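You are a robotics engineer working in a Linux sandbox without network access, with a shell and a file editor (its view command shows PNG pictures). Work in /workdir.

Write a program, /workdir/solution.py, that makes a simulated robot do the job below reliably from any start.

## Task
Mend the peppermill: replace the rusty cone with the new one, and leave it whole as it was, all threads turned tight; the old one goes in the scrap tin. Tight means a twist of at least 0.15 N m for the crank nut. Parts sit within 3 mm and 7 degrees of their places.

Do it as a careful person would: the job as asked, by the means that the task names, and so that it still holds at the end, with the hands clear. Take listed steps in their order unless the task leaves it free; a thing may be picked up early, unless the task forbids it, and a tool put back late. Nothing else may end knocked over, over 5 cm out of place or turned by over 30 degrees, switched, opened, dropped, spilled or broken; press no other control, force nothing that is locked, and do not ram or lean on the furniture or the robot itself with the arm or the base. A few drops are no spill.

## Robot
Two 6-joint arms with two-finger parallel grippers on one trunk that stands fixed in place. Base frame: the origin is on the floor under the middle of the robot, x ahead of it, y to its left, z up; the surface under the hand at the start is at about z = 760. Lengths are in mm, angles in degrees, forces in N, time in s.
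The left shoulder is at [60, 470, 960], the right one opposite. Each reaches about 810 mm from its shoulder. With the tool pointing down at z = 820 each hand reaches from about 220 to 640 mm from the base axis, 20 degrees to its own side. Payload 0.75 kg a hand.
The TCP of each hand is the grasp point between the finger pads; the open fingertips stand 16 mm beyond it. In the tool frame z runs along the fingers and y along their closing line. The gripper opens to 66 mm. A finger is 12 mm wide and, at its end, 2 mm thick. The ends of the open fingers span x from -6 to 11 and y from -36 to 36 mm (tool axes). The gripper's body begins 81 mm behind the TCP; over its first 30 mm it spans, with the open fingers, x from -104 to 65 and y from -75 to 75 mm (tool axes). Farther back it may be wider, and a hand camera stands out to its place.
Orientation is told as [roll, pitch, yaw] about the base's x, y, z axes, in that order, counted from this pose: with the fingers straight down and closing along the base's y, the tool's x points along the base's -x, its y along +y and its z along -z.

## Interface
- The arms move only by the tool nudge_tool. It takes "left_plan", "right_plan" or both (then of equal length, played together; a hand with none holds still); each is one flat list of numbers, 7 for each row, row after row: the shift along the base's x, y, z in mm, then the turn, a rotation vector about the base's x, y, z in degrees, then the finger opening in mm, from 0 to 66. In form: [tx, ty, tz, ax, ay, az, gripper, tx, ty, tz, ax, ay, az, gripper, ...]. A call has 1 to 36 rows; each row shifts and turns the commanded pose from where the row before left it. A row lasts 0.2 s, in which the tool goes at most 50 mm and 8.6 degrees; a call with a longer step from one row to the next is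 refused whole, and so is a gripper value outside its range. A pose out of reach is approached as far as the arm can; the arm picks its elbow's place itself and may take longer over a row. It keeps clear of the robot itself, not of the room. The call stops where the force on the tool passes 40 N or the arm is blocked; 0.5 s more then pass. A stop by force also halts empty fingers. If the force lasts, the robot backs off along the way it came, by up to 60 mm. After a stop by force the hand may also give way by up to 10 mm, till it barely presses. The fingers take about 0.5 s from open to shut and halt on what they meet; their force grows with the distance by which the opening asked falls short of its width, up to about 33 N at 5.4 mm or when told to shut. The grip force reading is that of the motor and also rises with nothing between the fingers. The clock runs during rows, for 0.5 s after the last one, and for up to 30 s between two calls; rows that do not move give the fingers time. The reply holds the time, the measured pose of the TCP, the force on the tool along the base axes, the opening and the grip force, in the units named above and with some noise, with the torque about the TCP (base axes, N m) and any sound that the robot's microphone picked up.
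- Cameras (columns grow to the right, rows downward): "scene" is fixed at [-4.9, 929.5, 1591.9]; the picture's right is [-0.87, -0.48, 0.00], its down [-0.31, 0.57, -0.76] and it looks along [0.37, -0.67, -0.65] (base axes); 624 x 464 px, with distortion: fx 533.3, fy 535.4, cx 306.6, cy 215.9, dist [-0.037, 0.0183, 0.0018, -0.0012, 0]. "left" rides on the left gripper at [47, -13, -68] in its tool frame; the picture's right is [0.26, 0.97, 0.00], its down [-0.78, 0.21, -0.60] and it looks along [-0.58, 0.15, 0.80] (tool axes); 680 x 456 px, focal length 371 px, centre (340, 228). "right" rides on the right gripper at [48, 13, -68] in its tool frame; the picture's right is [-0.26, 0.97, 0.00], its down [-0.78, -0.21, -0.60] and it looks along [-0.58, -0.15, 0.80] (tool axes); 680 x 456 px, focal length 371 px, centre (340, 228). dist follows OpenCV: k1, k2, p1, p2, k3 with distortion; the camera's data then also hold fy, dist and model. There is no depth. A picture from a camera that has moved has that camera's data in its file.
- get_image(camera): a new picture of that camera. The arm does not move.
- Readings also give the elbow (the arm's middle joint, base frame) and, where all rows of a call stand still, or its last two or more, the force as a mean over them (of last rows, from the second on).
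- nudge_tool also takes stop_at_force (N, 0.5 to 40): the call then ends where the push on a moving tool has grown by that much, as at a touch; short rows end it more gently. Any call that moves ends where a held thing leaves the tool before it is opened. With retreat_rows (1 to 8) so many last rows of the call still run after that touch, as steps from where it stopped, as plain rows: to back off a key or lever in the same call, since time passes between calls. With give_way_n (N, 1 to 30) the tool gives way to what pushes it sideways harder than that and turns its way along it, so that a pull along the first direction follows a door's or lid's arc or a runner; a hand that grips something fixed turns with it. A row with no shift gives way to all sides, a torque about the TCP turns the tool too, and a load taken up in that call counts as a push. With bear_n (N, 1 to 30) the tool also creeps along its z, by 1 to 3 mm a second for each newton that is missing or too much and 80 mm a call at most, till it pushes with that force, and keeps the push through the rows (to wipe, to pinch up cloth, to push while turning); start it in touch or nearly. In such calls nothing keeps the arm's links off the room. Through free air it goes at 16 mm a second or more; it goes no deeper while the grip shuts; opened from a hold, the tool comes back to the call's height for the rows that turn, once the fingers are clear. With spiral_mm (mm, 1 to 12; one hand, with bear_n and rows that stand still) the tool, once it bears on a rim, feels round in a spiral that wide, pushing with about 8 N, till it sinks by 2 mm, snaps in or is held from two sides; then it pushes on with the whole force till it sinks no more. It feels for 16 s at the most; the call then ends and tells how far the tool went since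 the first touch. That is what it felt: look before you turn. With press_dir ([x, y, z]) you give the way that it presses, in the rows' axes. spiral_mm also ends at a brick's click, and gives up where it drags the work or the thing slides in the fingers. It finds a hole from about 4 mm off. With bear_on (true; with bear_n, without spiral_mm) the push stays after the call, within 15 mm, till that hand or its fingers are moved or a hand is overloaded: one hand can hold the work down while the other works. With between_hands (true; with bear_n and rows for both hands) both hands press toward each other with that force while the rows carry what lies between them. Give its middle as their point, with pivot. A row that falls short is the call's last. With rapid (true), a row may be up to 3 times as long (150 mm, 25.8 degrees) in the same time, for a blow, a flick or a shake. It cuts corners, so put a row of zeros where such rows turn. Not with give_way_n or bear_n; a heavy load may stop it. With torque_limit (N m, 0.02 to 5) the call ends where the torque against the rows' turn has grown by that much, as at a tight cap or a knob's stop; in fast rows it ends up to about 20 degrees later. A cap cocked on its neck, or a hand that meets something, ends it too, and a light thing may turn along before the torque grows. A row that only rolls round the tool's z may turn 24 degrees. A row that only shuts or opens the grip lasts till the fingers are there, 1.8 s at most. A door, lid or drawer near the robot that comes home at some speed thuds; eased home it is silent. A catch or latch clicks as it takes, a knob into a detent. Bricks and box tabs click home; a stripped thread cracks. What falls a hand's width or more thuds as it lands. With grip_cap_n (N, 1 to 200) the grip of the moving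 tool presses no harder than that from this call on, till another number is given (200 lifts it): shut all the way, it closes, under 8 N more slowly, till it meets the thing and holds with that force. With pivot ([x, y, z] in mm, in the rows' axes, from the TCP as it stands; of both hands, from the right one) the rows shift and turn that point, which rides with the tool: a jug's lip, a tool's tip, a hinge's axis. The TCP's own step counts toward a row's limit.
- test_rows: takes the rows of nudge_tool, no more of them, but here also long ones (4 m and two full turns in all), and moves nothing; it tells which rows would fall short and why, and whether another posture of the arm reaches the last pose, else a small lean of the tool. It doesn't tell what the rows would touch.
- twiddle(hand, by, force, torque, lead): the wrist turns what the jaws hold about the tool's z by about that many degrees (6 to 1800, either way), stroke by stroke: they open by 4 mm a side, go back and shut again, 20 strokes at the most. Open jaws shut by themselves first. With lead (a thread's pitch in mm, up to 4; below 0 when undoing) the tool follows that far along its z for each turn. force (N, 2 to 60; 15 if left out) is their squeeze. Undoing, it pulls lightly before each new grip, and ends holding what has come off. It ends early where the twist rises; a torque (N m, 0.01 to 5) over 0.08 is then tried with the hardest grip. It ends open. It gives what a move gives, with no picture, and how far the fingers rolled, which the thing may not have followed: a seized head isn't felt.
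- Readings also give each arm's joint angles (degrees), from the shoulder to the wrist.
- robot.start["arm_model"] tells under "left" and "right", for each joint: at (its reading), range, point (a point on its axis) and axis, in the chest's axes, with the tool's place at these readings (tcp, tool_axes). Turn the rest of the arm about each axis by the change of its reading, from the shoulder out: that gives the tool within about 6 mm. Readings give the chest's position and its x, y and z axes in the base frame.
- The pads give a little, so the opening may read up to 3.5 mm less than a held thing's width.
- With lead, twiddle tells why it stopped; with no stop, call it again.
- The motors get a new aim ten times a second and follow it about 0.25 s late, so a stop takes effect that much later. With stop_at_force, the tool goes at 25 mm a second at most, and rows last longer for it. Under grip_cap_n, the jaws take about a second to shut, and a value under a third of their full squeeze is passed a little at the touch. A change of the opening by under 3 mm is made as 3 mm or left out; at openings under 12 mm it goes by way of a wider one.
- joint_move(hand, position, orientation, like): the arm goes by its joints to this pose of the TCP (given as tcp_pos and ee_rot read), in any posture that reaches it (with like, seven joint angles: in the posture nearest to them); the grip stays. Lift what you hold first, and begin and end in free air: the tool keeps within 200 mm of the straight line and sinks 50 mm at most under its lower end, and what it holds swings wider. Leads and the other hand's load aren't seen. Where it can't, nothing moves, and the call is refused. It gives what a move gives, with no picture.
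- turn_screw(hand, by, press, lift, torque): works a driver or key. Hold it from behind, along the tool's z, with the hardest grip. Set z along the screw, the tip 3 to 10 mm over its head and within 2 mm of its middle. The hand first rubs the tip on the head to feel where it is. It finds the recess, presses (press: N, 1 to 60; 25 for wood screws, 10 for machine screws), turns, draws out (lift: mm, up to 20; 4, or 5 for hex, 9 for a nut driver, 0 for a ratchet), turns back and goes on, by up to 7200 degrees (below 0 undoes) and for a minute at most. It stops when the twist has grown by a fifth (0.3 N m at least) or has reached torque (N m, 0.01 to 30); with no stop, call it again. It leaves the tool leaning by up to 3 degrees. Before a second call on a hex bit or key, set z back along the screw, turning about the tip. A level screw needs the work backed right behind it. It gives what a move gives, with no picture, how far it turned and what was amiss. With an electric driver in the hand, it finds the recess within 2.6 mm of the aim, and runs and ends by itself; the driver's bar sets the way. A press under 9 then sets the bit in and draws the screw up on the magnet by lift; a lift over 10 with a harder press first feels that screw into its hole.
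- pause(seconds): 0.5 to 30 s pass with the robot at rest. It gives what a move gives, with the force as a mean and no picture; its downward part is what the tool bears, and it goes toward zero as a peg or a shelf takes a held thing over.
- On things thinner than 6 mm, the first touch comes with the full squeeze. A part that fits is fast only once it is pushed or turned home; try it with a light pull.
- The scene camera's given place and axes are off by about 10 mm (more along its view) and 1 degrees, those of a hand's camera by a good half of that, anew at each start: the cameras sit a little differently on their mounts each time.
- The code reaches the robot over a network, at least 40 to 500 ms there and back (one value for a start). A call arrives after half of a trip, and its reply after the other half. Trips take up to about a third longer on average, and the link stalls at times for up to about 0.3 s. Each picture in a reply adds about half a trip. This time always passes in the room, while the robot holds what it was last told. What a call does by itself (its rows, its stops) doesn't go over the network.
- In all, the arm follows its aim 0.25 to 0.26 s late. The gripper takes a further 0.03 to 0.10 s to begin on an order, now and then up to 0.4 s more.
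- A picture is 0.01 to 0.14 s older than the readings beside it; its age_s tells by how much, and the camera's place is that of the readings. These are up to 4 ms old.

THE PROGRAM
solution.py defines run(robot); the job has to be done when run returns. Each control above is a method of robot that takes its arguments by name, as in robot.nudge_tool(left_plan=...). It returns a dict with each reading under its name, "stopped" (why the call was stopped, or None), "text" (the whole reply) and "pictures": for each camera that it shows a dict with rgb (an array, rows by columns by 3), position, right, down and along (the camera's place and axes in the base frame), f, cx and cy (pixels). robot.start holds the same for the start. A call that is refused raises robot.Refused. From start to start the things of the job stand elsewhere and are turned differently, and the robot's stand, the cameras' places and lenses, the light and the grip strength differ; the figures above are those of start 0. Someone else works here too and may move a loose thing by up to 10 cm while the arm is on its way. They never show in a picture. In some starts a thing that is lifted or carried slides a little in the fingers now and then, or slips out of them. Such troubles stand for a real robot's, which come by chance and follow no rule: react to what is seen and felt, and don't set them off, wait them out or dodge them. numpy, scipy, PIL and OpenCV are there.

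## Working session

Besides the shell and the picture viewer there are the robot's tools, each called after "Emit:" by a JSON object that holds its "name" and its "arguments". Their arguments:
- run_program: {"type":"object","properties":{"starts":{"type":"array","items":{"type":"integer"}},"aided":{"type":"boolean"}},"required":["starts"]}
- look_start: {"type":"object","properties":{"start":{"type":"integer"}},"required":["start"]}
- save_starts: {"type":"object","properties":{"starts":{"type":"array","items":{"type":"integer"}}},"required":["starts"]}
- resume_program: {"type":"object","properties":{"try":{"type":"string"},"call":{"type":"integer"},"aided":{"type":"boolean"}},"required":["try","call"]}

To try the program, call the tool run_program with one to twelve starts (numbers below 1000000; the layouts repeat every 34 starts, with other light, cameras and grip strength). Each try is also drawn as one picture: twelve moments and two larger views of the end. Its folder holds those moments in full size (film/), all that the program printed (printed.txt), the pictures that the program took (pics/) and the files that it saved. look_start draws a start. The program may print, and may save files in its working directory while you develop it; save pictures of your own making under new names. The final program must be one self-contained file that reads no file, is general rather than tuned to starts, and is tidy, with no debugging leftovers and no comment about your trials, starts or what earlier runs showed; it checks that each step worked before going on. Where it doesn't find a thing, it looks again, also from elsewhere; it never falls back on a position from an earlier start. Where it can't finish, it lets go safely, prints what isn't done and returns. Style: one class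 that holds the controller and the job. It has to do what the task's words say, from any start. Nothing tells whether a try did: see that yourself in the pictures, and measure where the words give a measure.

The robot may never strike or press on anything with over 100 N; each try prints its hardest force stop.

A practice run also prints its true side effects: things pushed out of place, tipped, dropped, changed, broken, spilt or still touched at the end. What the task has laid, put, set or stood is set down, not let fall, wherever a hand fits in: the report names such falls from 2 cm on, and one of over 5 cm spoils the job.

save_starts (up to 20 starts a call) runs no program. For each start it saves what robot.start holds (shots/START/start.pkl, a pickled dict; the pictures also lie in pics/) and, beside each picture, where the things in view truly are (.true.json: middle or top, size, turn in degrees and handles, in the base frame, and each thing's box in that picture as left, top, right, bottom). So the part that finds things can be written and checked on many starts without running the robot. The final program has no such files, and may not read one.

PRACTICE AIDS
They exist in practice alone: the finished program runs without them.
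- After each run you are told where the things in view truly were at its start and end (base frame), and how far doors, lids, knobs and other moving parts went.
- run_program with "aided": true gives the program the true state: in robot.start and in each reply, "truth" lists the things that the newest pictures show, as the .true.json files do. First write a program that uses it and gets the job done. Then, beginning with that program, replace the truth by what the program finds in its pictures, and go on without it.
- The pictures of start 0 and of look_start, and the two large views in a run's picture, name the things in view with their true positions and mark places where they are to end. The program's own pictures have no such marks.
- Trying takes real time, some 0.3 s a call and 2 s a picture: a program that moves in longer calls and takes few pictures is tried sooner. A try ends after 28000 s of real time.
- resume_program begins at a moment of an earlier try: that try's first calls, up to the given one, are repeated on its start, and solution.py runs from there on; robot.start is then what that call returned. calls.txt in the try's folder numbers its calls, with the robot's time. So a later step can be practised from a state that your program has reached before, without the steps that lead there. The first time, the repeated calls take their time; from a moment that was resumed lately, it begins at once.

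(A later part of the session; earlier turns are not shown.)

View /workdir/v/verify.png

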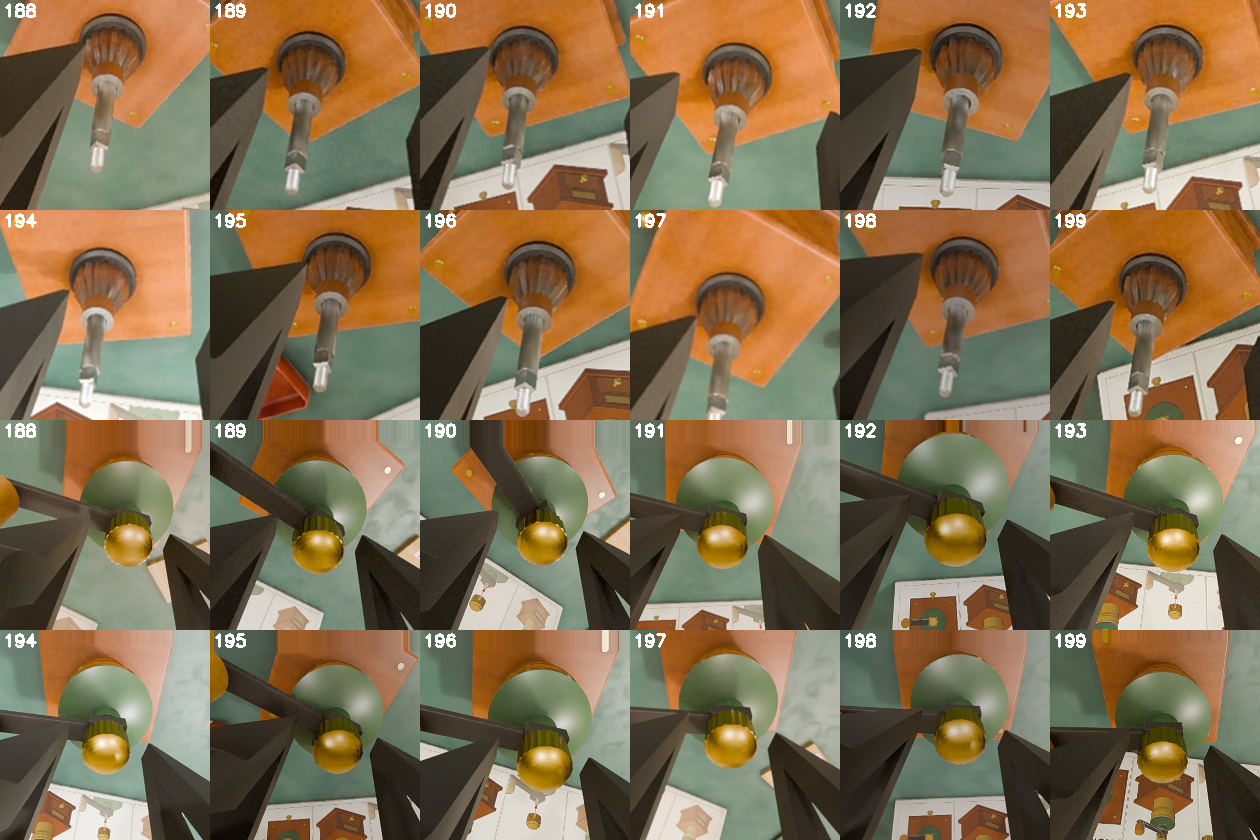

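```bash
cd /workdir && ls runs/062_start188 runs/062_start188/film; ls runs/062_start188/pics | grep png | grep -v left; tail -30 runs/062_start188/printed.txt
```

```text
runs/062_start188:
calls.txt
film
film.png
pics
printed.txt
solution.py

runs/062_start188/film:
00_0s.png
01_40s.png
02_80s.png
03_160s.png
04_226s.png
05_333s.png
06_462s.png
07_642s.png
08_836s.png
09_1032s.png
10_1208s.png
11_1377s.png
000_right.png
000_scene.png
033_right.png
036_right.png
038_right.png
041_right.png
044_right.png
047_right.png
050_right.png
052_right.png
346_right.png
348_right.png
351_right.png
354_right.png
357_right.png
367_right.png
369_right.png
380_right.png
382_right.png
385_right.png
387_right.png
The peppermill is mended; its nut bore a twist of 0.33 N m.
```

```bash
cd /workdir && python3 - <<'E'
import cv2, numpy as np
d='runs/062_start188/'
ims=[cv2.imread(d+'pics/%s_right.png'%n) for n in ('380','382','385','387')]
m=np.vstack([np.hstack(ims[:2]),np.hstack(ims[2:])])
cv2.imwrite('v/t188.png',m)
print(cv2.imread(d+'film.png').shape)
E
```

```text
(1000, 1280, 3)
```

View /workdir/v/t188.png

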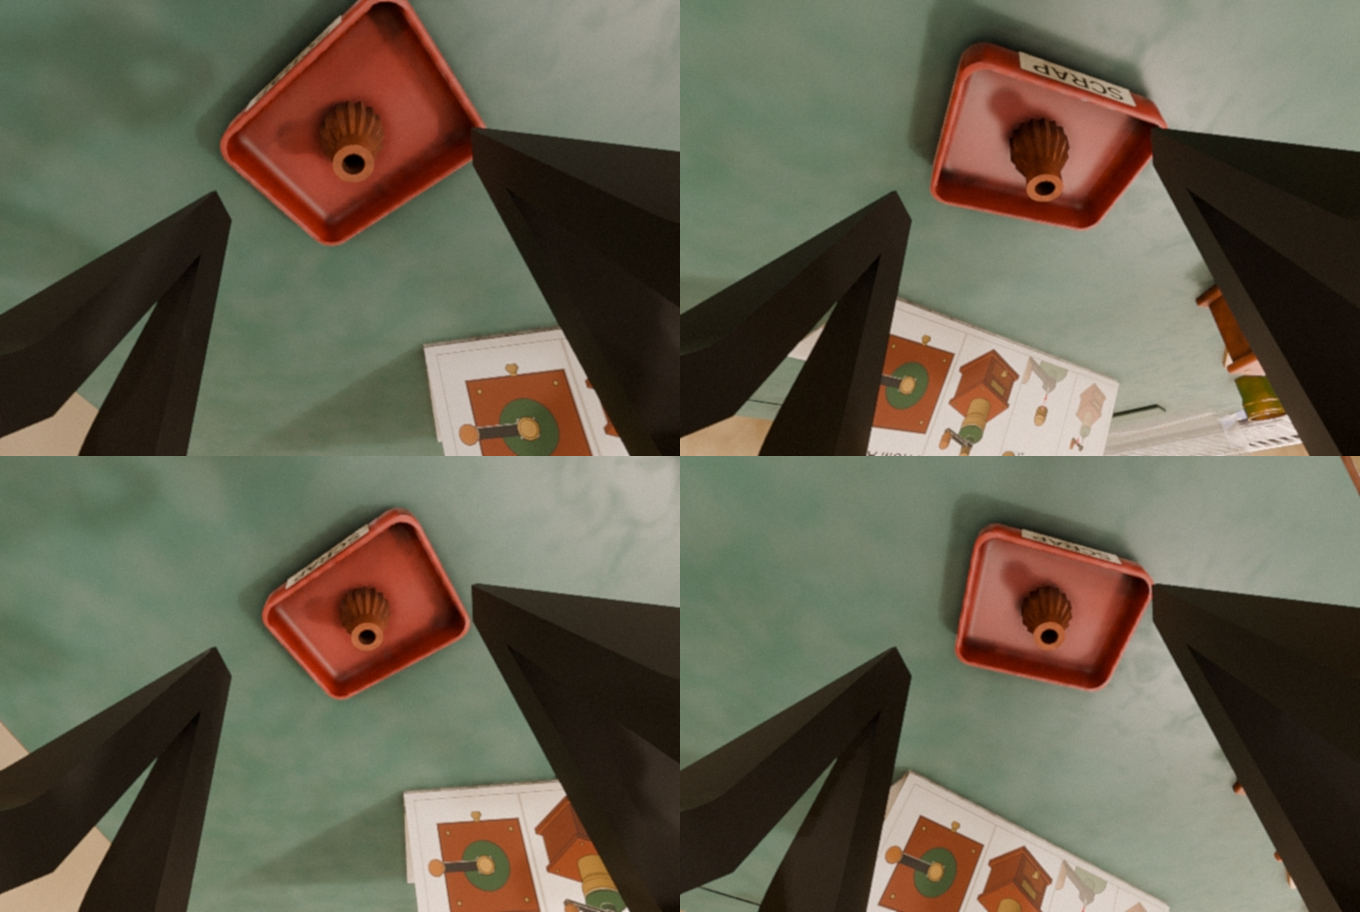

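View /workdir/runs/062_start188/film.png

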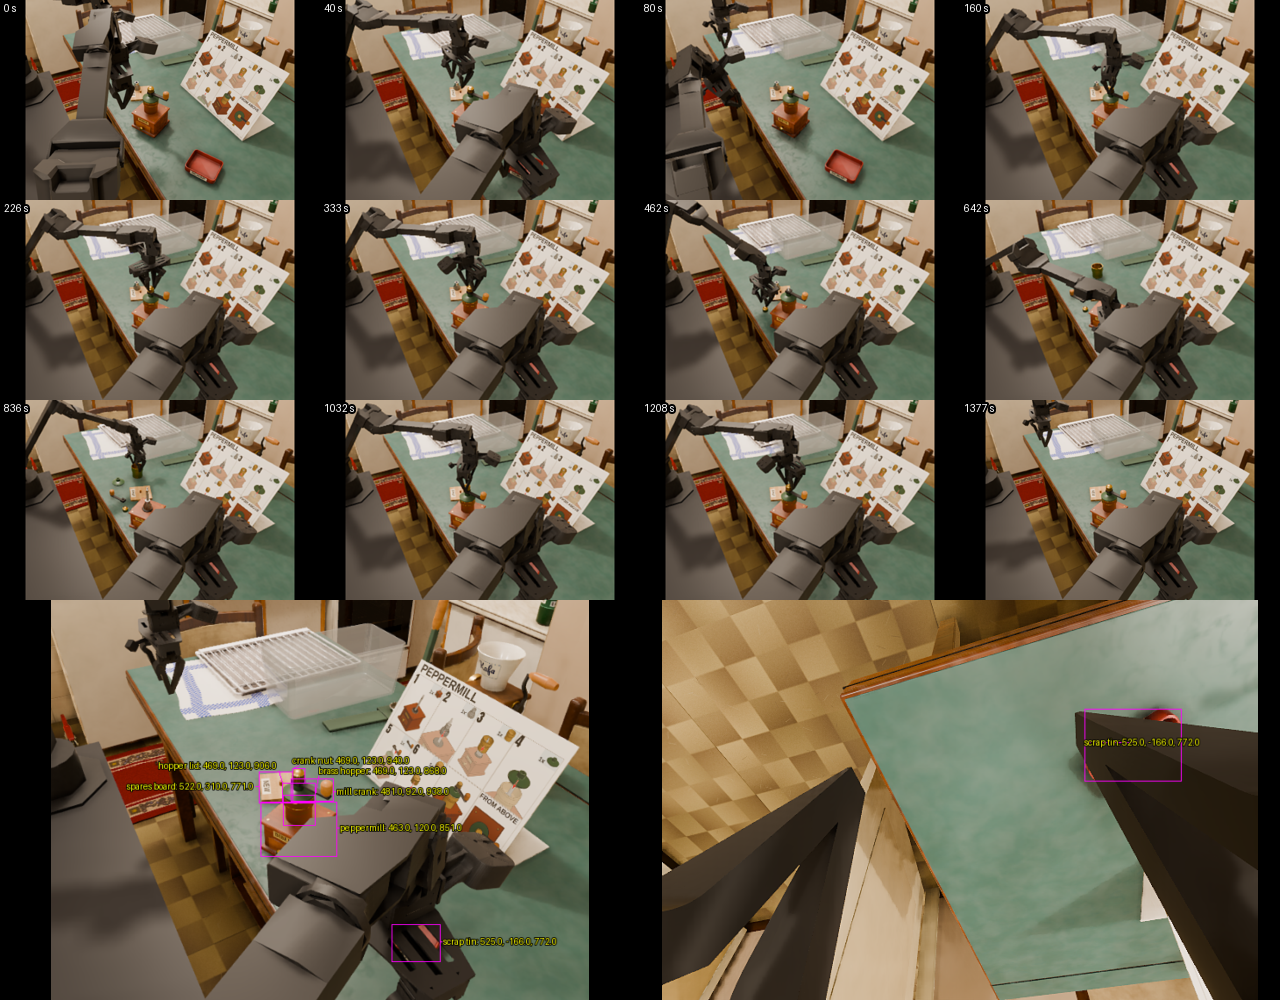

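Emit:
{"name": "run_program", "arguments": {"starts": [200,201,202,203,204,205,206,207,208,209,210,211]}}

```text
start 200: the program ran to its end; ended at 1171 s after 684 calls; force stops 0; side effects: none; picture: runs/063_start200/film.png
truly, at the start (base frame, mm): peppermill middle [430.0, 69.0, 851.0], turned -77.0 degrees; new cone middle [398.0, 378.0, 789.0], turned 80.0 degrees; brass hopper middle [436.0, 71.0, 868.0], turned -77.0 degrees; hopper lid middle [436.0, 71.0, 906.0], turned -77.0 degrees; mill crank middle [443.0, 38.0, 938.0], turned -77.0 degrees; crank nut middle [436.0, 71.0, 940.0], turned -77.0 degrees; scrap top [374.0, -161.0, 764.0], turned -80.0 degrees; scrap tin middle [374.0, -161.0, 772.0], turned -80.0 degrees; spares board middle [363.0, 353.0, 771.0], turned -74.0 degrees; peppermill leaflet middle [671.0, 150.0, 893.0], turned -92.0 degrees
truly, at the end (base frame, mm): peppermill middle [429.0, 75.0, 851.0], turned -76.0 degrees; brass hopper middle [434.0, 77.0, 868.0], turned 14.0 degrees; hopper lid middle [435.0, 77.0, 906.0], turned -76.0 degrees; mill crank middle [441.0, 44.0, 938.0], turned -79.0 degrees; crank nut middle [434.0, 76.0, 940.0], turned -2.0 degrees; rusty cone middle [375.0, -157.0, 783.0], turned -104.0 degrees; scrap top [374.0, -161.0, 764.0], turned -80.0 degrees; spares board middle [363.0, 353.0, 771.0], turned -74.0 degrees; scrap tin middle [374.0, -161.0, 772.0], turned -80.0 degrees
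The peppermill is mended; its nut bore a twist of 0.32 N m.

start 201: the program ran to its end; ended at 1187 s after 657 calls; force stops 0; side effects: none; picture: runs/063_start201/film.png
truly, at the start (base frame, mm): peppermill middle [396.0, 112.0, 851.0], turned -98.0 degrees; new cone middle [448.0, 359.0, 789.0], turned 14.0 degrees; brass hopper middle [402.0, 112.0, 868.0], turned -98.0 degrees; hopper lid middle [402.0, 112.0, 906.0], turned -98.0 degrees; mill crank middle [397.0, 78.0, 938.0], turned -98.0 degrees; crank nut middle [402.0, 112.0, 940.0], turned -98.0 degrees; scrap top [422.0, -185.0, 764.0], turned -85.0 degrees; spares board middle [451.0, 308.0, 771.0], turned -121.0 degrees; scrap tin middle [422.0, -185.0, 772.0], turned -85.0 degrees
truly, at the end (base frame, mm): peppermill middle [391.0, 118.0, 851.0], turned -100.0 degrees; brass hopper middle [396.0, 117.0, 868.0], turned -58.0 degrees; hopper lid middle [396.0, 117.0, 906.0], turned -96.0 degrees; mill crank middle [389.0, 85.0, 938.0], turned -104.0 degrees; crank nut middle [397.0, 117.0, 940.0], turned -49.0 degrees; rusty cone middle [424.0, -184.0, 783.0], turned -139.0 degrees; scrap top [422.0, -185.0, 764.0], turned -85.0 degrees; spares board middle [451.0, 308.0, 771.0], turned -121.0 degrees; scrap tin middle [422.0, -185.0, 772.0], turned -85.0 degrees
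The peppermill is mended; its nut bore a twist of 0.34 N m.

start 202: the program ran to its end; ended at 1422 s after 758 calls; force stops 0; side effects: none; picture: runs/063_start202/film.png
truly, at the start (base frame, mm): peppermill middle [437.0, 92.0, 851.0], turned -85.0 degrees; new cone middle [488.0, 405.0, 789.0], turned 10.0 degrees; brass hopper middle [443.0, 93.0, 868.0], turned -85.0 degrees; hopper lid middle [443.0, 93.0, 906.0], turned -85.0 degrees; mill crank middle [446.0, 59.0, 938.0], turned -85.0 degrees; crank nut middle [443.0, 93.0, 940.0], turned -85.0 degrees; scrap top [496.0, -163.0, 764.0], turned -97.0 degrees; scrap tin middle [496.0, -163.0, 772.0], turned -97.0 degrees; spares board middle [462.0, 420.0, 771.0], turned -104.0 degrees
truly, at the end (base frame, mm): peppermill middle [436.0, 97.0, 851.0], turned -85.0 degrees; brass hopper middle [443.0, 98.0, 868.0], turned -83.0 degrees; hopper lid middle [443.0, 98.0, 906.0], turned 18.0 degrees; mill crank middle [443.0, 64.0, 938.0], turned -89.0 degrees; crank nut middle [442.0, 98.0, 940.0], turned -1.0 degrees; spares board middle [462.0, 420.0, 771.0], turned -104.0 degrees; scrap tin middle [496.0, -163.0, 772.0], turned -97.0 degrees
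Setback: stopped in row 13 (left hand): the held thing left the tool; the commanded pose is now the measured one.
Setback: the lid is not where it was.
The peppermill is mended; its nut bore a twist of 0.32 N m.

start 203: the program ran to its end; ended at 1240 s after 719 calls; force stops 0; side effects: none; picture: runs/063_start203/film.png
truly, at the start (base frame, mm): peppermill middle [431.0, 163.0, 851.0], turned -102.0 degrees; new cone middle [352.0, 401.0, 789.0], turned -108.0 degrees; brass hopper middle [436.0, 161.0, 868.0], turned -102.0 degrees; hopper lid middle [436.0, 161.0, 906.0], turned -102.0 degrees; mill crank middle [429.0, 129.0, 938.0], turned -102.0 degrees; crank nut middle [436.0, 161.0, 940.0], turned -102.0 degrees; scrap top [377.0, -157.0, 764.0], turned -94.0 degrees; spares board middle [395.0, 357.0, 771.0], turned -96.0 degrees; scrap tin middle [377.0, -157.0, 772.0], turned -94.0 degrees; peppermill leaflet middle [660.0, 139.0, 893.0], turned -88.0 degrees
truly, at the end (base frame, mm): peppermill middle [426.0, 166.0, 851.0], turned -104.0 degrees; brass hopper middle [432.0, 165.0, 868.0], turned -56.0 degrees; hopper lid middle [432.0, 164.0, 906.0], turned 31.0 degrees; mill crank middle [422.0, 133.0, 938.0], turned -108.0 degrees; crank nut middle [432.0, 164.0, 940.0], turned 1.0 degrees; rusty cone middle [380.0, -157.0, 783.0], turned -156.0 degrees; scrap top [378.0, -157.0, 764.0], turned -94.0 degrees; spares board middle [395.0, 357.0, 771.0], turned -96.0 degrees; scrap tin middle [378.0, -157.0, 772.0], turned -94.0 degrees
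truly, parts that move: nutcracker lever turns from 0 (shut) to 100 (open) degrees: 100 at the start, 100 to 100 on the way, 100 at the end
The peppermill is mended; its nut bore a twist of 0.32 N m.

start 204: the program ran to its end; ended at 1210 s after 718 calls; force stops 0; side effects: none; picture: runs/063_start204/film.png
truly, at the start (base frame, mm): peppermill middle [426.0, 93.0, 851.0], turned -118.0 degrees; brass hopper middle [431.0, 90.0, 868.0], turned -118.0 degrees; hopper lid middle [431.0, 90.0, 906.0], turned -118.0 degrees; mill crank middle [415.0, 60.0, 938.0], turned -118.0 degrees; crank nut middle [431.0, 90.0, 940.0], turned -118.0 degrees; scrap top [457.0, -158.0, 764.0], turned -125.0 degrees; scrap tin middle [457.0, -158.0, 772.0], turned -125.0 degrees; tea towel middle [499.0, 909.0, 761.0], its own corners [[375.0, 1145.0, 761.0], [326.0, 725.0, 761.0], [617.0, 682.0, 767.0], [668.0, 1099.0, 761.0]], 100% lying open
truly, at the end (base frame, mm): peppermill middle [432.0, 97.0, 851.0], turned -121.0 degrees; brass hopper middle [438.0, 93.0, 868.0], turned -76.0 degrees; hopper lid middle [438.0, 94.0, 906.0], turned -71.0 degrees; mill crank middle [418.0, 66.0, 938.0], turned -125.0 degrees; crank nut middle [438.0, 94.0, 940.0], turned -48.0 degrees; rusty cone middle [461.0, -158.0, 783.0], turned -158.0 degrees; scrap top [457.0, -158.0, 764.0], turned -125.0 degrees; spares board middle [400.0, 325.0, 771.0], turned -98.0 degrees; scrap tin middle [457.0, -158.0, 772.0], turned -125.0 degrees
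The peppermill is mended; its nut bore a twist of 0.32 N m.

start 205: the program ran to its end; ended at 1196 s after 672 calls; force stops 0; side effects: none; picture: runs/063_start205/film.png
truly, at the start (base frame, mm): peppermill middle [404.0, 128.0, 851.0], turned -84.0 degrees; new cone middle [467.0, 307.0, 789.0], turned 153.0 degrees; brass hopper middle [410.0, 128.0, 868.0], turned -84.0 degrees; hopper lid middle [410.0, 128.0, 906.0], turned -84.0 degrees; mill crank middle [413.0, 95.0, 938.0], turned -84.0 degrees; crank nut middle [410.0, 128.0, 940.0], turned -84.0 degrees; scrap top [465.0, -164.0, 764.0], turned -102.0 degrees; spares board middle [445.0, 308.0, 771.0], turned -115.0 degrees; scrap tin middle [465.0, -164.0, 772.0], turned -102.0 degrees; peppermill leaflet middle [708.0, 115.0, 893.0], turned -88.0 degrees
truly, at the end (base frame, mm): peppermill middle [399.0, 135.0, 851.0], turned -86.0 degrees; brass hopper middle [405.0, 136.0, 868.0], turned -129.0 degrees; hopper lid middle [405.0, 136.0, 906.0], turned -86.0 degrees; mill crank middle [405.0, 103.0, 938.0], turned -90.0 degrees; crank nut middle [405.0, 136.0, 940.0], turned -15.0 degrees; rusty cone middle [467.0, -163.0, 783.0], turned -122.0 degrees; scrap top [465.0, -164.0, 764.0], turned -102.0 degrees; spares board middle [443.0, 309.0, 771.0], turned -115.0 degrees; scrap tin middle [465.0, -164.0, 772.0], turned -102.0 degrees
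Setback: the nut is not where it was.
The peppermill is mended; its nut bore a twist of 0.34 N m.

start 206: the program ran to its end; ended at 1705 s after 914 calls; force stops 0; side effects: none; picture: runs/063_start206/film.png
truly, at the start (base frame, mm): peppermill middle [469.0, 76.0, 851.0], turned -99.0 degrees; new cone middle [538.0, 358.0, 789.0], turned -33.0 degrees; brass hopper middle [475.0, 75.0, 868.0], turned -99.0 degrees; hopper lid middle [475.0, 75.0, 906.0], turned -99.0 degrees; mill crank middle [469.0, 42.0, 938.0], turned -99.0 degrees; crank nut middle [475.0, 75.0, 940.0], turned -99.0 degrees; scrap top [507.0, -222.0, 764.0], turned -91.0 degrees; spares board middle [518.0, 311.0, 771.0], turned -72.0 degrees; scrap tin middle [507.0, -222.0, 772.0], turned -91.0 degrees
truly, at the end (base frame, mm): peppermill middle [465.0, 78.0, 851.0], turned -102.0 degrees; brass hopper middle [471.0, 77.0, 868.0], turned -103.0 degrees; hopper lid middle [470.0, 77.0, 906.0], turned -100.0 degrees; mill crank middle [461.0, 45.0, 938.0], turned -107.0 degrees; crank nut middle [471.0, 77.0, 940.0], turned -48.0 degrees; rusty cone middle [513.0, -221.0, 783.0], turned -140.0 degrees; scrap top [507.0, -222.0, 764.0], turned -91.0 degrees; spares board middle [518.0, 311.0, 771.0], turned -72.0 degrees; scrap tin middle [507.0, -222.0, 772.0], turned -91.0 degrees
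truly, parts that move: nutcracker lever turns from 0 (shut) to 100 (open) degrees: 100 at the start, 100 to 100 on the way, 100 at the end
Setback: the crank is not where it was.
The peppermill is mended; its nut bore a twist of 0.33 N m.

start 207: the program ran to its end; ended at 1127 s after 649 calls; force stops 0; side effects: none; picture: runs/063_start207/film.png
truly, at the start (base frame, mm): peppermill middle [359.0, 61.0, 851.0], turned -65.0 degrees; new cone middle [350.0, 351.0, 789.0], turned -43.0 degrees; brass hopper middle [365.0, 64.0, 868.0], turned -65.0 degrees; hopper lid middle [365.0, 64.0, 906.0], turned -65.0 degrees; mill crank middle [379.0, 34.0, 938.0], turned -65.0 degrees; crank nut middle [365.0, 64.0, 940.0], turned -65.0 degrees; scrap top [416.0, -183.0, 764.0], turned -79.0 degrees; scrap tin middle [416.0, -183.0, 772.0], turned -79.0 degrees; spares board middle [400.0, 316.0, 771.0], turned -84.0 degrees; peppermill leaflet middle [656.0, 98.0, 893.0], turned -94.0 degrees
truly, at the end (base frame, mm): peppermill middle [358.0, 63.0, 851.0], turned -66.0 degrees; brass hopper middle [363.0, 65.0, 868.0], turned -66.0 degrees; hopper lid middle [363.0, 65.0, 906.0], turned -81.0 degrees; mill crank middle [374.0, 34.0, 938.0], turned -71.0 degrees; crank nut middle [363.0, 66.0, 940.0], turned 9.0 degrees; rusty cone middle [418.0, -183.0, 783.0], turned -62.0 degrees; scrap top [416.0, -183.0, 764.0], turned -79.0 degrees; spares board middle [400.0, 316.0, 771.0], turned -84.0 degrees; scrap tin middle [416.0, -183.0, 772.0], turned -79.0 degrees
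The peppermill is mended; its nut bore a twist of 0.37 N m.

start 208: the program ran to its end; ended at 1436 s after 721 calls; force stops 0; side effects: none; picture: runs/063_start208/film.png
truly, at the start (base frame, mm): peppermill middle [454.0, 97.0, 851.0], turned -77.0 degrees; new cone middle [419.0, 223.0, 774.0], turned 125.0 degrees; brass hopper middle [460.0, 98.0, 868.0], turned -77.0 degrees; hopper lid middle [460.0, 98.0, 906.0], turned -77.0 degrees; mill crank middle [467.0, 66.0, 938.0], turned -77.0 degrees; crank nut middle [460.0, 98.0, 940.0], turned -77.0 degrees; scrap top [533.0, -218.0, 764.0], turned -87.0 degrees; spares board middle [501.0, 281.0, 771.0], turned -76.0 degrees
truly, at the end (base frame, mm): peppermill middle [460.0, 104.0, 851.0], turned -81.0 degrees; brass hopper middle [467.0, 105.0, 868.0], turned -82.0 degrees; hopper lid middle [467.0, 105.0, 906.0], turned 55.0 degrees; mill crank middle [469.0, 72.0, 938.0], turned -85.0 degrees; crank nut middle [466.0, 105.0, 940.0], turned -5.0 degrees; rusty cone middle [535.0, -214.0, 783.0], turned -113.0 degrees; scrap top [533.0, -218.0, 764.0], turned -87.0 degrees; spares board middle [501.0, 281.0, 771.0], turned -76.0 degrees; scrap tin middle [533.0, -218.0, 772.0], turned -87.0 degrees
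truly, parts that move: nutcracker lever turns from 0 (shut) to 100 (open) degrees: 100 at the start, 100 to 100 on the way, 100 at the end
The peppermill is mended; its nut bore a twist of 0.37 N m.

start 209: the program ran to its end; ended at 1377 s after 762 calls; force stops 0; side effects: none; picture: runs/063_start209/film.png
truly, at the start (base frame, mm): peppermill middle [389.0, 73.0, 851.0], turned -91.0 degrees; new cone middle [366.0, 365.0, 774.0], turned -82.0 degrees; brass hopper middle [395.0, 73.0, 868.0], turned -91.0 degrees; hopper lid middle [395.0, 73.0, 906.0], turned -91.0 degrees; mill crank middle [395.0, 39.0, 938.0], turned -91.0 degrees; crank nut middle [395.0, 73.0, 940.0], turned -91.0 degrees; scrap top [465.0, -162.0, 764.0], turned -102.0 degrees; scrap tin middle [465.0, -162.0, 772.0], turned -102.0 degrees; spares board middle [458.0, 363.0, 771.0], turned -80.0 degrees; peppermill leaflet middle [712.0, 140.0, 893.0], turned -87.0 degrees
truly, at the end (base frame, mm): peppermill middle [392.0, 79.0, 851.0], turned -92.0 degrees; brass hopper middle [398.0, 78.0, 868.0], turned -153.0 degrees; hopper lid middle [398.0, 78.0, 906.0], turned -94.0 degrees; mill crank middle [394.0, 45.0, 938.0], turned -96.0 degrees; crank nut middle [398.0, 78.0, 940.0], turned -111.0 degrees; rusty cone middle [470.0, -161.0, 783.0], turned -129.0 degrees; scrap top [465.0, -162.0, 764.0], turned -102.0 degrees; spares board middle [458.0, 363.0, 771.0], turned -80.0 degrees; scrap tin middle [465.0, -162.0, 772.0], turned -102.0 degrees
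truly, parts that move: nutcracker lever turns from 0 (shut) to 100 (open) degrees: 100 at the start, 100 to 100 on the way, 100 at the end
Setback: the new cone is not where it was.
The peppermill is mended; its nut bore a twist of 0.36 N m.

start 210: the program ran to its end; ended at 3134 s after 1668 calls; force stops 0; side effects: none; picture: runs/063_start210/film.png
truly, at the start (base frame, mm): peppermill middle [331.0, 85.0, 851.0], turned -96.0 degrees; new cone middle [305.0, 269.0, 774.0], turned 41.0 degrees; brass hopper middle [337.0, 84.0, 868.0], turned -96.0 degrees; hopper lid middle [337.0, 84.0, 906.0], turned -96.0 degrees; mill crank middle [334.0, 51.0, 938.0], turned -96.0 degrees; crank nut middle [337.0, 84.0, 940.0], turned -96.0 degrees; scrap top [395.0, -211.0, 764.0], turned -101.0 degrees; scrap tin middle [395.0, -211.0, 772.0], turned -101.0 degrees; spares board middle [398.0, 279.0, 771.0], turned -93.0 degrees; peppermill leaflet middle [664.0, 57.0, 893.0], turned -93.0 degrees
truly, at the end (base frame, mm): peppermill middle [401.0, 48.0, 851.0], turned -166.0 degrees; brass hopper middle [402.0, 42.0, 868.0], turned -171.0 degrees; hopper lid middle [403.0, 43.0, 906.0], turned -166.0 degrees; mill crank middle [370.0, 37.0, 938.0], turned -170.0 degrees; crank nut middle [403.0, 43.0, 940.0], turned 160.0 degrees; rusty cone middle [395.0, -212.0, 783.0], turned -76.0 degrees; scrap top [395.0, -211.0, 764.0], turned -101.0 degrees; scrap tin middle [395.0, -211.0, 772.0], turned -101.0 degrees; spares board middle [398.0, 279.0, 771.0], turned -93.0 degrees
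truly, parts that move: nutcracker lever turns from 0 (shut) to 100 (open) degrees: 100 at the start, 100 to 100 on the way, 100 at the end
Setback: the new cone is not where it was.
Setback: stopped in row 5 (left hand): the held thing left the tool; the commanded pose is now the measured one.
Setback: stopped in row 1 (left hand): the held thing left the tool; the commanded pose is now the measured one.
Setback: stopped in row 5 (left hand): the held thing left the tool; the commanded pose is now the measured one.
Setback: stopped in row 5 (left hand): the held thing left the tool; the commanded pose is now the measured one.
Setback: stopped in row 5 (left hand): the held thing left the tool; the commanded pose is now the measured one.
Setback: the nut does not come up the thread.
Setback: stopped in row 5 (left hand): the held thing left the tool; the commanded pose is now the measured one.
Setback: the nut does not come up the thread.
Setback: the nut does not come up the thread.
Setback: stopped in row 5 (left hand): the held thing left the tool; the commanded pose is now the measured one.
Setback: stopped in row 5 (left hand): the held thing left the tool; the commanded pose is now the measured one.
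Setback: stopped in row 5 (left hand): the held thing left the tool; the commanded pose is now the measured one.
Setback: stopped in row 5 (left hand): the held thing left the tool; the commanded pose is now the measured one.
Setback: stopped in row 5 (left hand): the held thing left the tool; the commanded pose is now the measured one.
Setback: stopped in row 1 (left hand): the held thing left the tool; the commanded pose is now the measured one.
The peppermill is mended; its nut bore a twist of 0.32 N m.

start 211: the program ran to its end; ended at 1140 s after 644 calls; force stops 0; side effects: none; picture: runs/063_start211/film.png
truly, at the start (base frame, mm): peppermill middle [393.0, 119.0, 851.0], turned -63.0 degrees; new cone middle [361.0, 359.0, 789.0], turned 61.0 degrees; brass hopper middle [398.0, 122.0, 868.0], turned -63.0 degrees; hopper lid middle [398.0, 122.0, 906.0], turned -63.0 degrees; mill crank middle [413.0, 92.0, 938.0], turned -63.0 degrees; crank nut middle [398.0, 122.0, 940.0], turned -63.0 degrees; scrap top [427.0, -130.0, 764.0], turned -70.0 degrees; scrap tin middle [427.0, -130.0, 772.0], turned -70.0 degrees; spares board middle [390.0, 378.0, 771.0], turned -68.0 degrees
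truly, at the end (base frame, mm): peppermill middle [390.0, 124.0, 851.0], turned -64.0 degrees; brass hopper middle [395.0, 126.0, 868.0], turned 72.0 degrees; hopper lid middle [395.0, 127.0, 906.0], turned -94.0 degrees; mill crank middle [408.0, 96.0, 938.0], turned -68.0 degrees; crank nut middle [395.0, 127.0, 940.0], turned 34.0 degrees; rusty cone middle [426.0, -129.0, 783.0], turned -93.0 degrees; scrap top [427.0, -130.0, 764.0], turned -70.0 degrees; spares board middle [390.0, 378.0, 771.0], turned -68.0 degrees; scrap tin middle [427.0, -130.0, 772.0], turned -70.0 degrees
The peppermill is mended; its nut bore a twist of 0.32 N m.
```

```bash
cd /workdir; wc -l src/*.py; head -c 1500 runs/063_start210/calls.txt; ls runs/063_start210/pics | grep -c png
```

```text
   113 src/a_geometry.py
   293 src/b_shapes.py
   167 src/c_models.py
   540 src/d_job.py
    63 src/dev.py
   728 src/e_job.py
     2 src/exp.py
    11 src/exp2.py
    30 src/exp3.py
    24 src/exp4.py
    13 src/exp5.py
    22 src/exp_drop.py
    10 src/exp_hand.py
     3 src/exp_id.py
  2019 total
1 0.9 s joint_move
2 1.9 s joint_move
3 5.3 s nudge_tool
4 10.8 s nudge_tool
5 11.1 s get_image
6 14.9 s nudge_tool
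7 15.2 s get_image
8 18.4 s nudge_tool
9 18.6 s get_image
10 21.2 s nudge_tool
11 21.5 s get_image
12 27.3 s nudge_tool
13 27.6 s get_image
14 33.3 s nudge_tool
15 33.6 s get_image
16 39.2 s nudge_tool
17 39.6 s get_image
18 44.4 s nudge_tool
19 44.6 s get_image
20 48.5 s nudge_tool
21 48.8 s get_image
22 57.5 s nudge_tool
23 59.9 s nudge_tool
24 60.2 s get_image
25 62.9 s nudge_tool
26 63.2 s get_image
27 65.7 s nudge_tool
28 66.0 s get_image
29 70.1 s nudge_tool
30 70.4 s get_image
31 75.7 s nudge_tool
32 76.0 s get_image
33 82.3 s nudge_tool
34 82.6 s get_image
35 87.4 s nudge_tool
36 87.7 s get_image
37 91.1 s nudge_tool
38 91.4 s get_image
39 103.5 s nudge_tool
40 107.6 s nudge_tool
41 112.5 s nudge_tool
42 112.8 s get_image
43 117.0 s nudge_tool
44 117.3 s get_image
45 121.2 s nudge_tool
46 121.6 s get_image
47 133.1 s nudge_tool
48 133.3 s get_image
49 138.5 s nudge_tool
50 138.8 s get_image
51 141.6 s nudge_tool
52 146.7 s nudge_tool
53 146.9 s get_image
54 152.1 s nudge_tool
55 152.4 s get_image
56 155.5 s nudge_tool
57 160.3 s nudge_tool
58 160.6 s get_image
59 163.5 s nudge_tool
60 164.9 s nudge_tool
61 170.8 s nudge_tool
62 171.1 s get_image
63 172.8 s nudge_tool
64 177.2 s nudge_tool
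65 177.4 s get_image
66 182.6 s nudge_tool
67 182.9 s get_image
68 186.2 s nudge_tool
69 189.0 s nudge_tool
70 189.3 s get_image
71 191.0 s nudge_tool
72 192.8 s nudge_240
```

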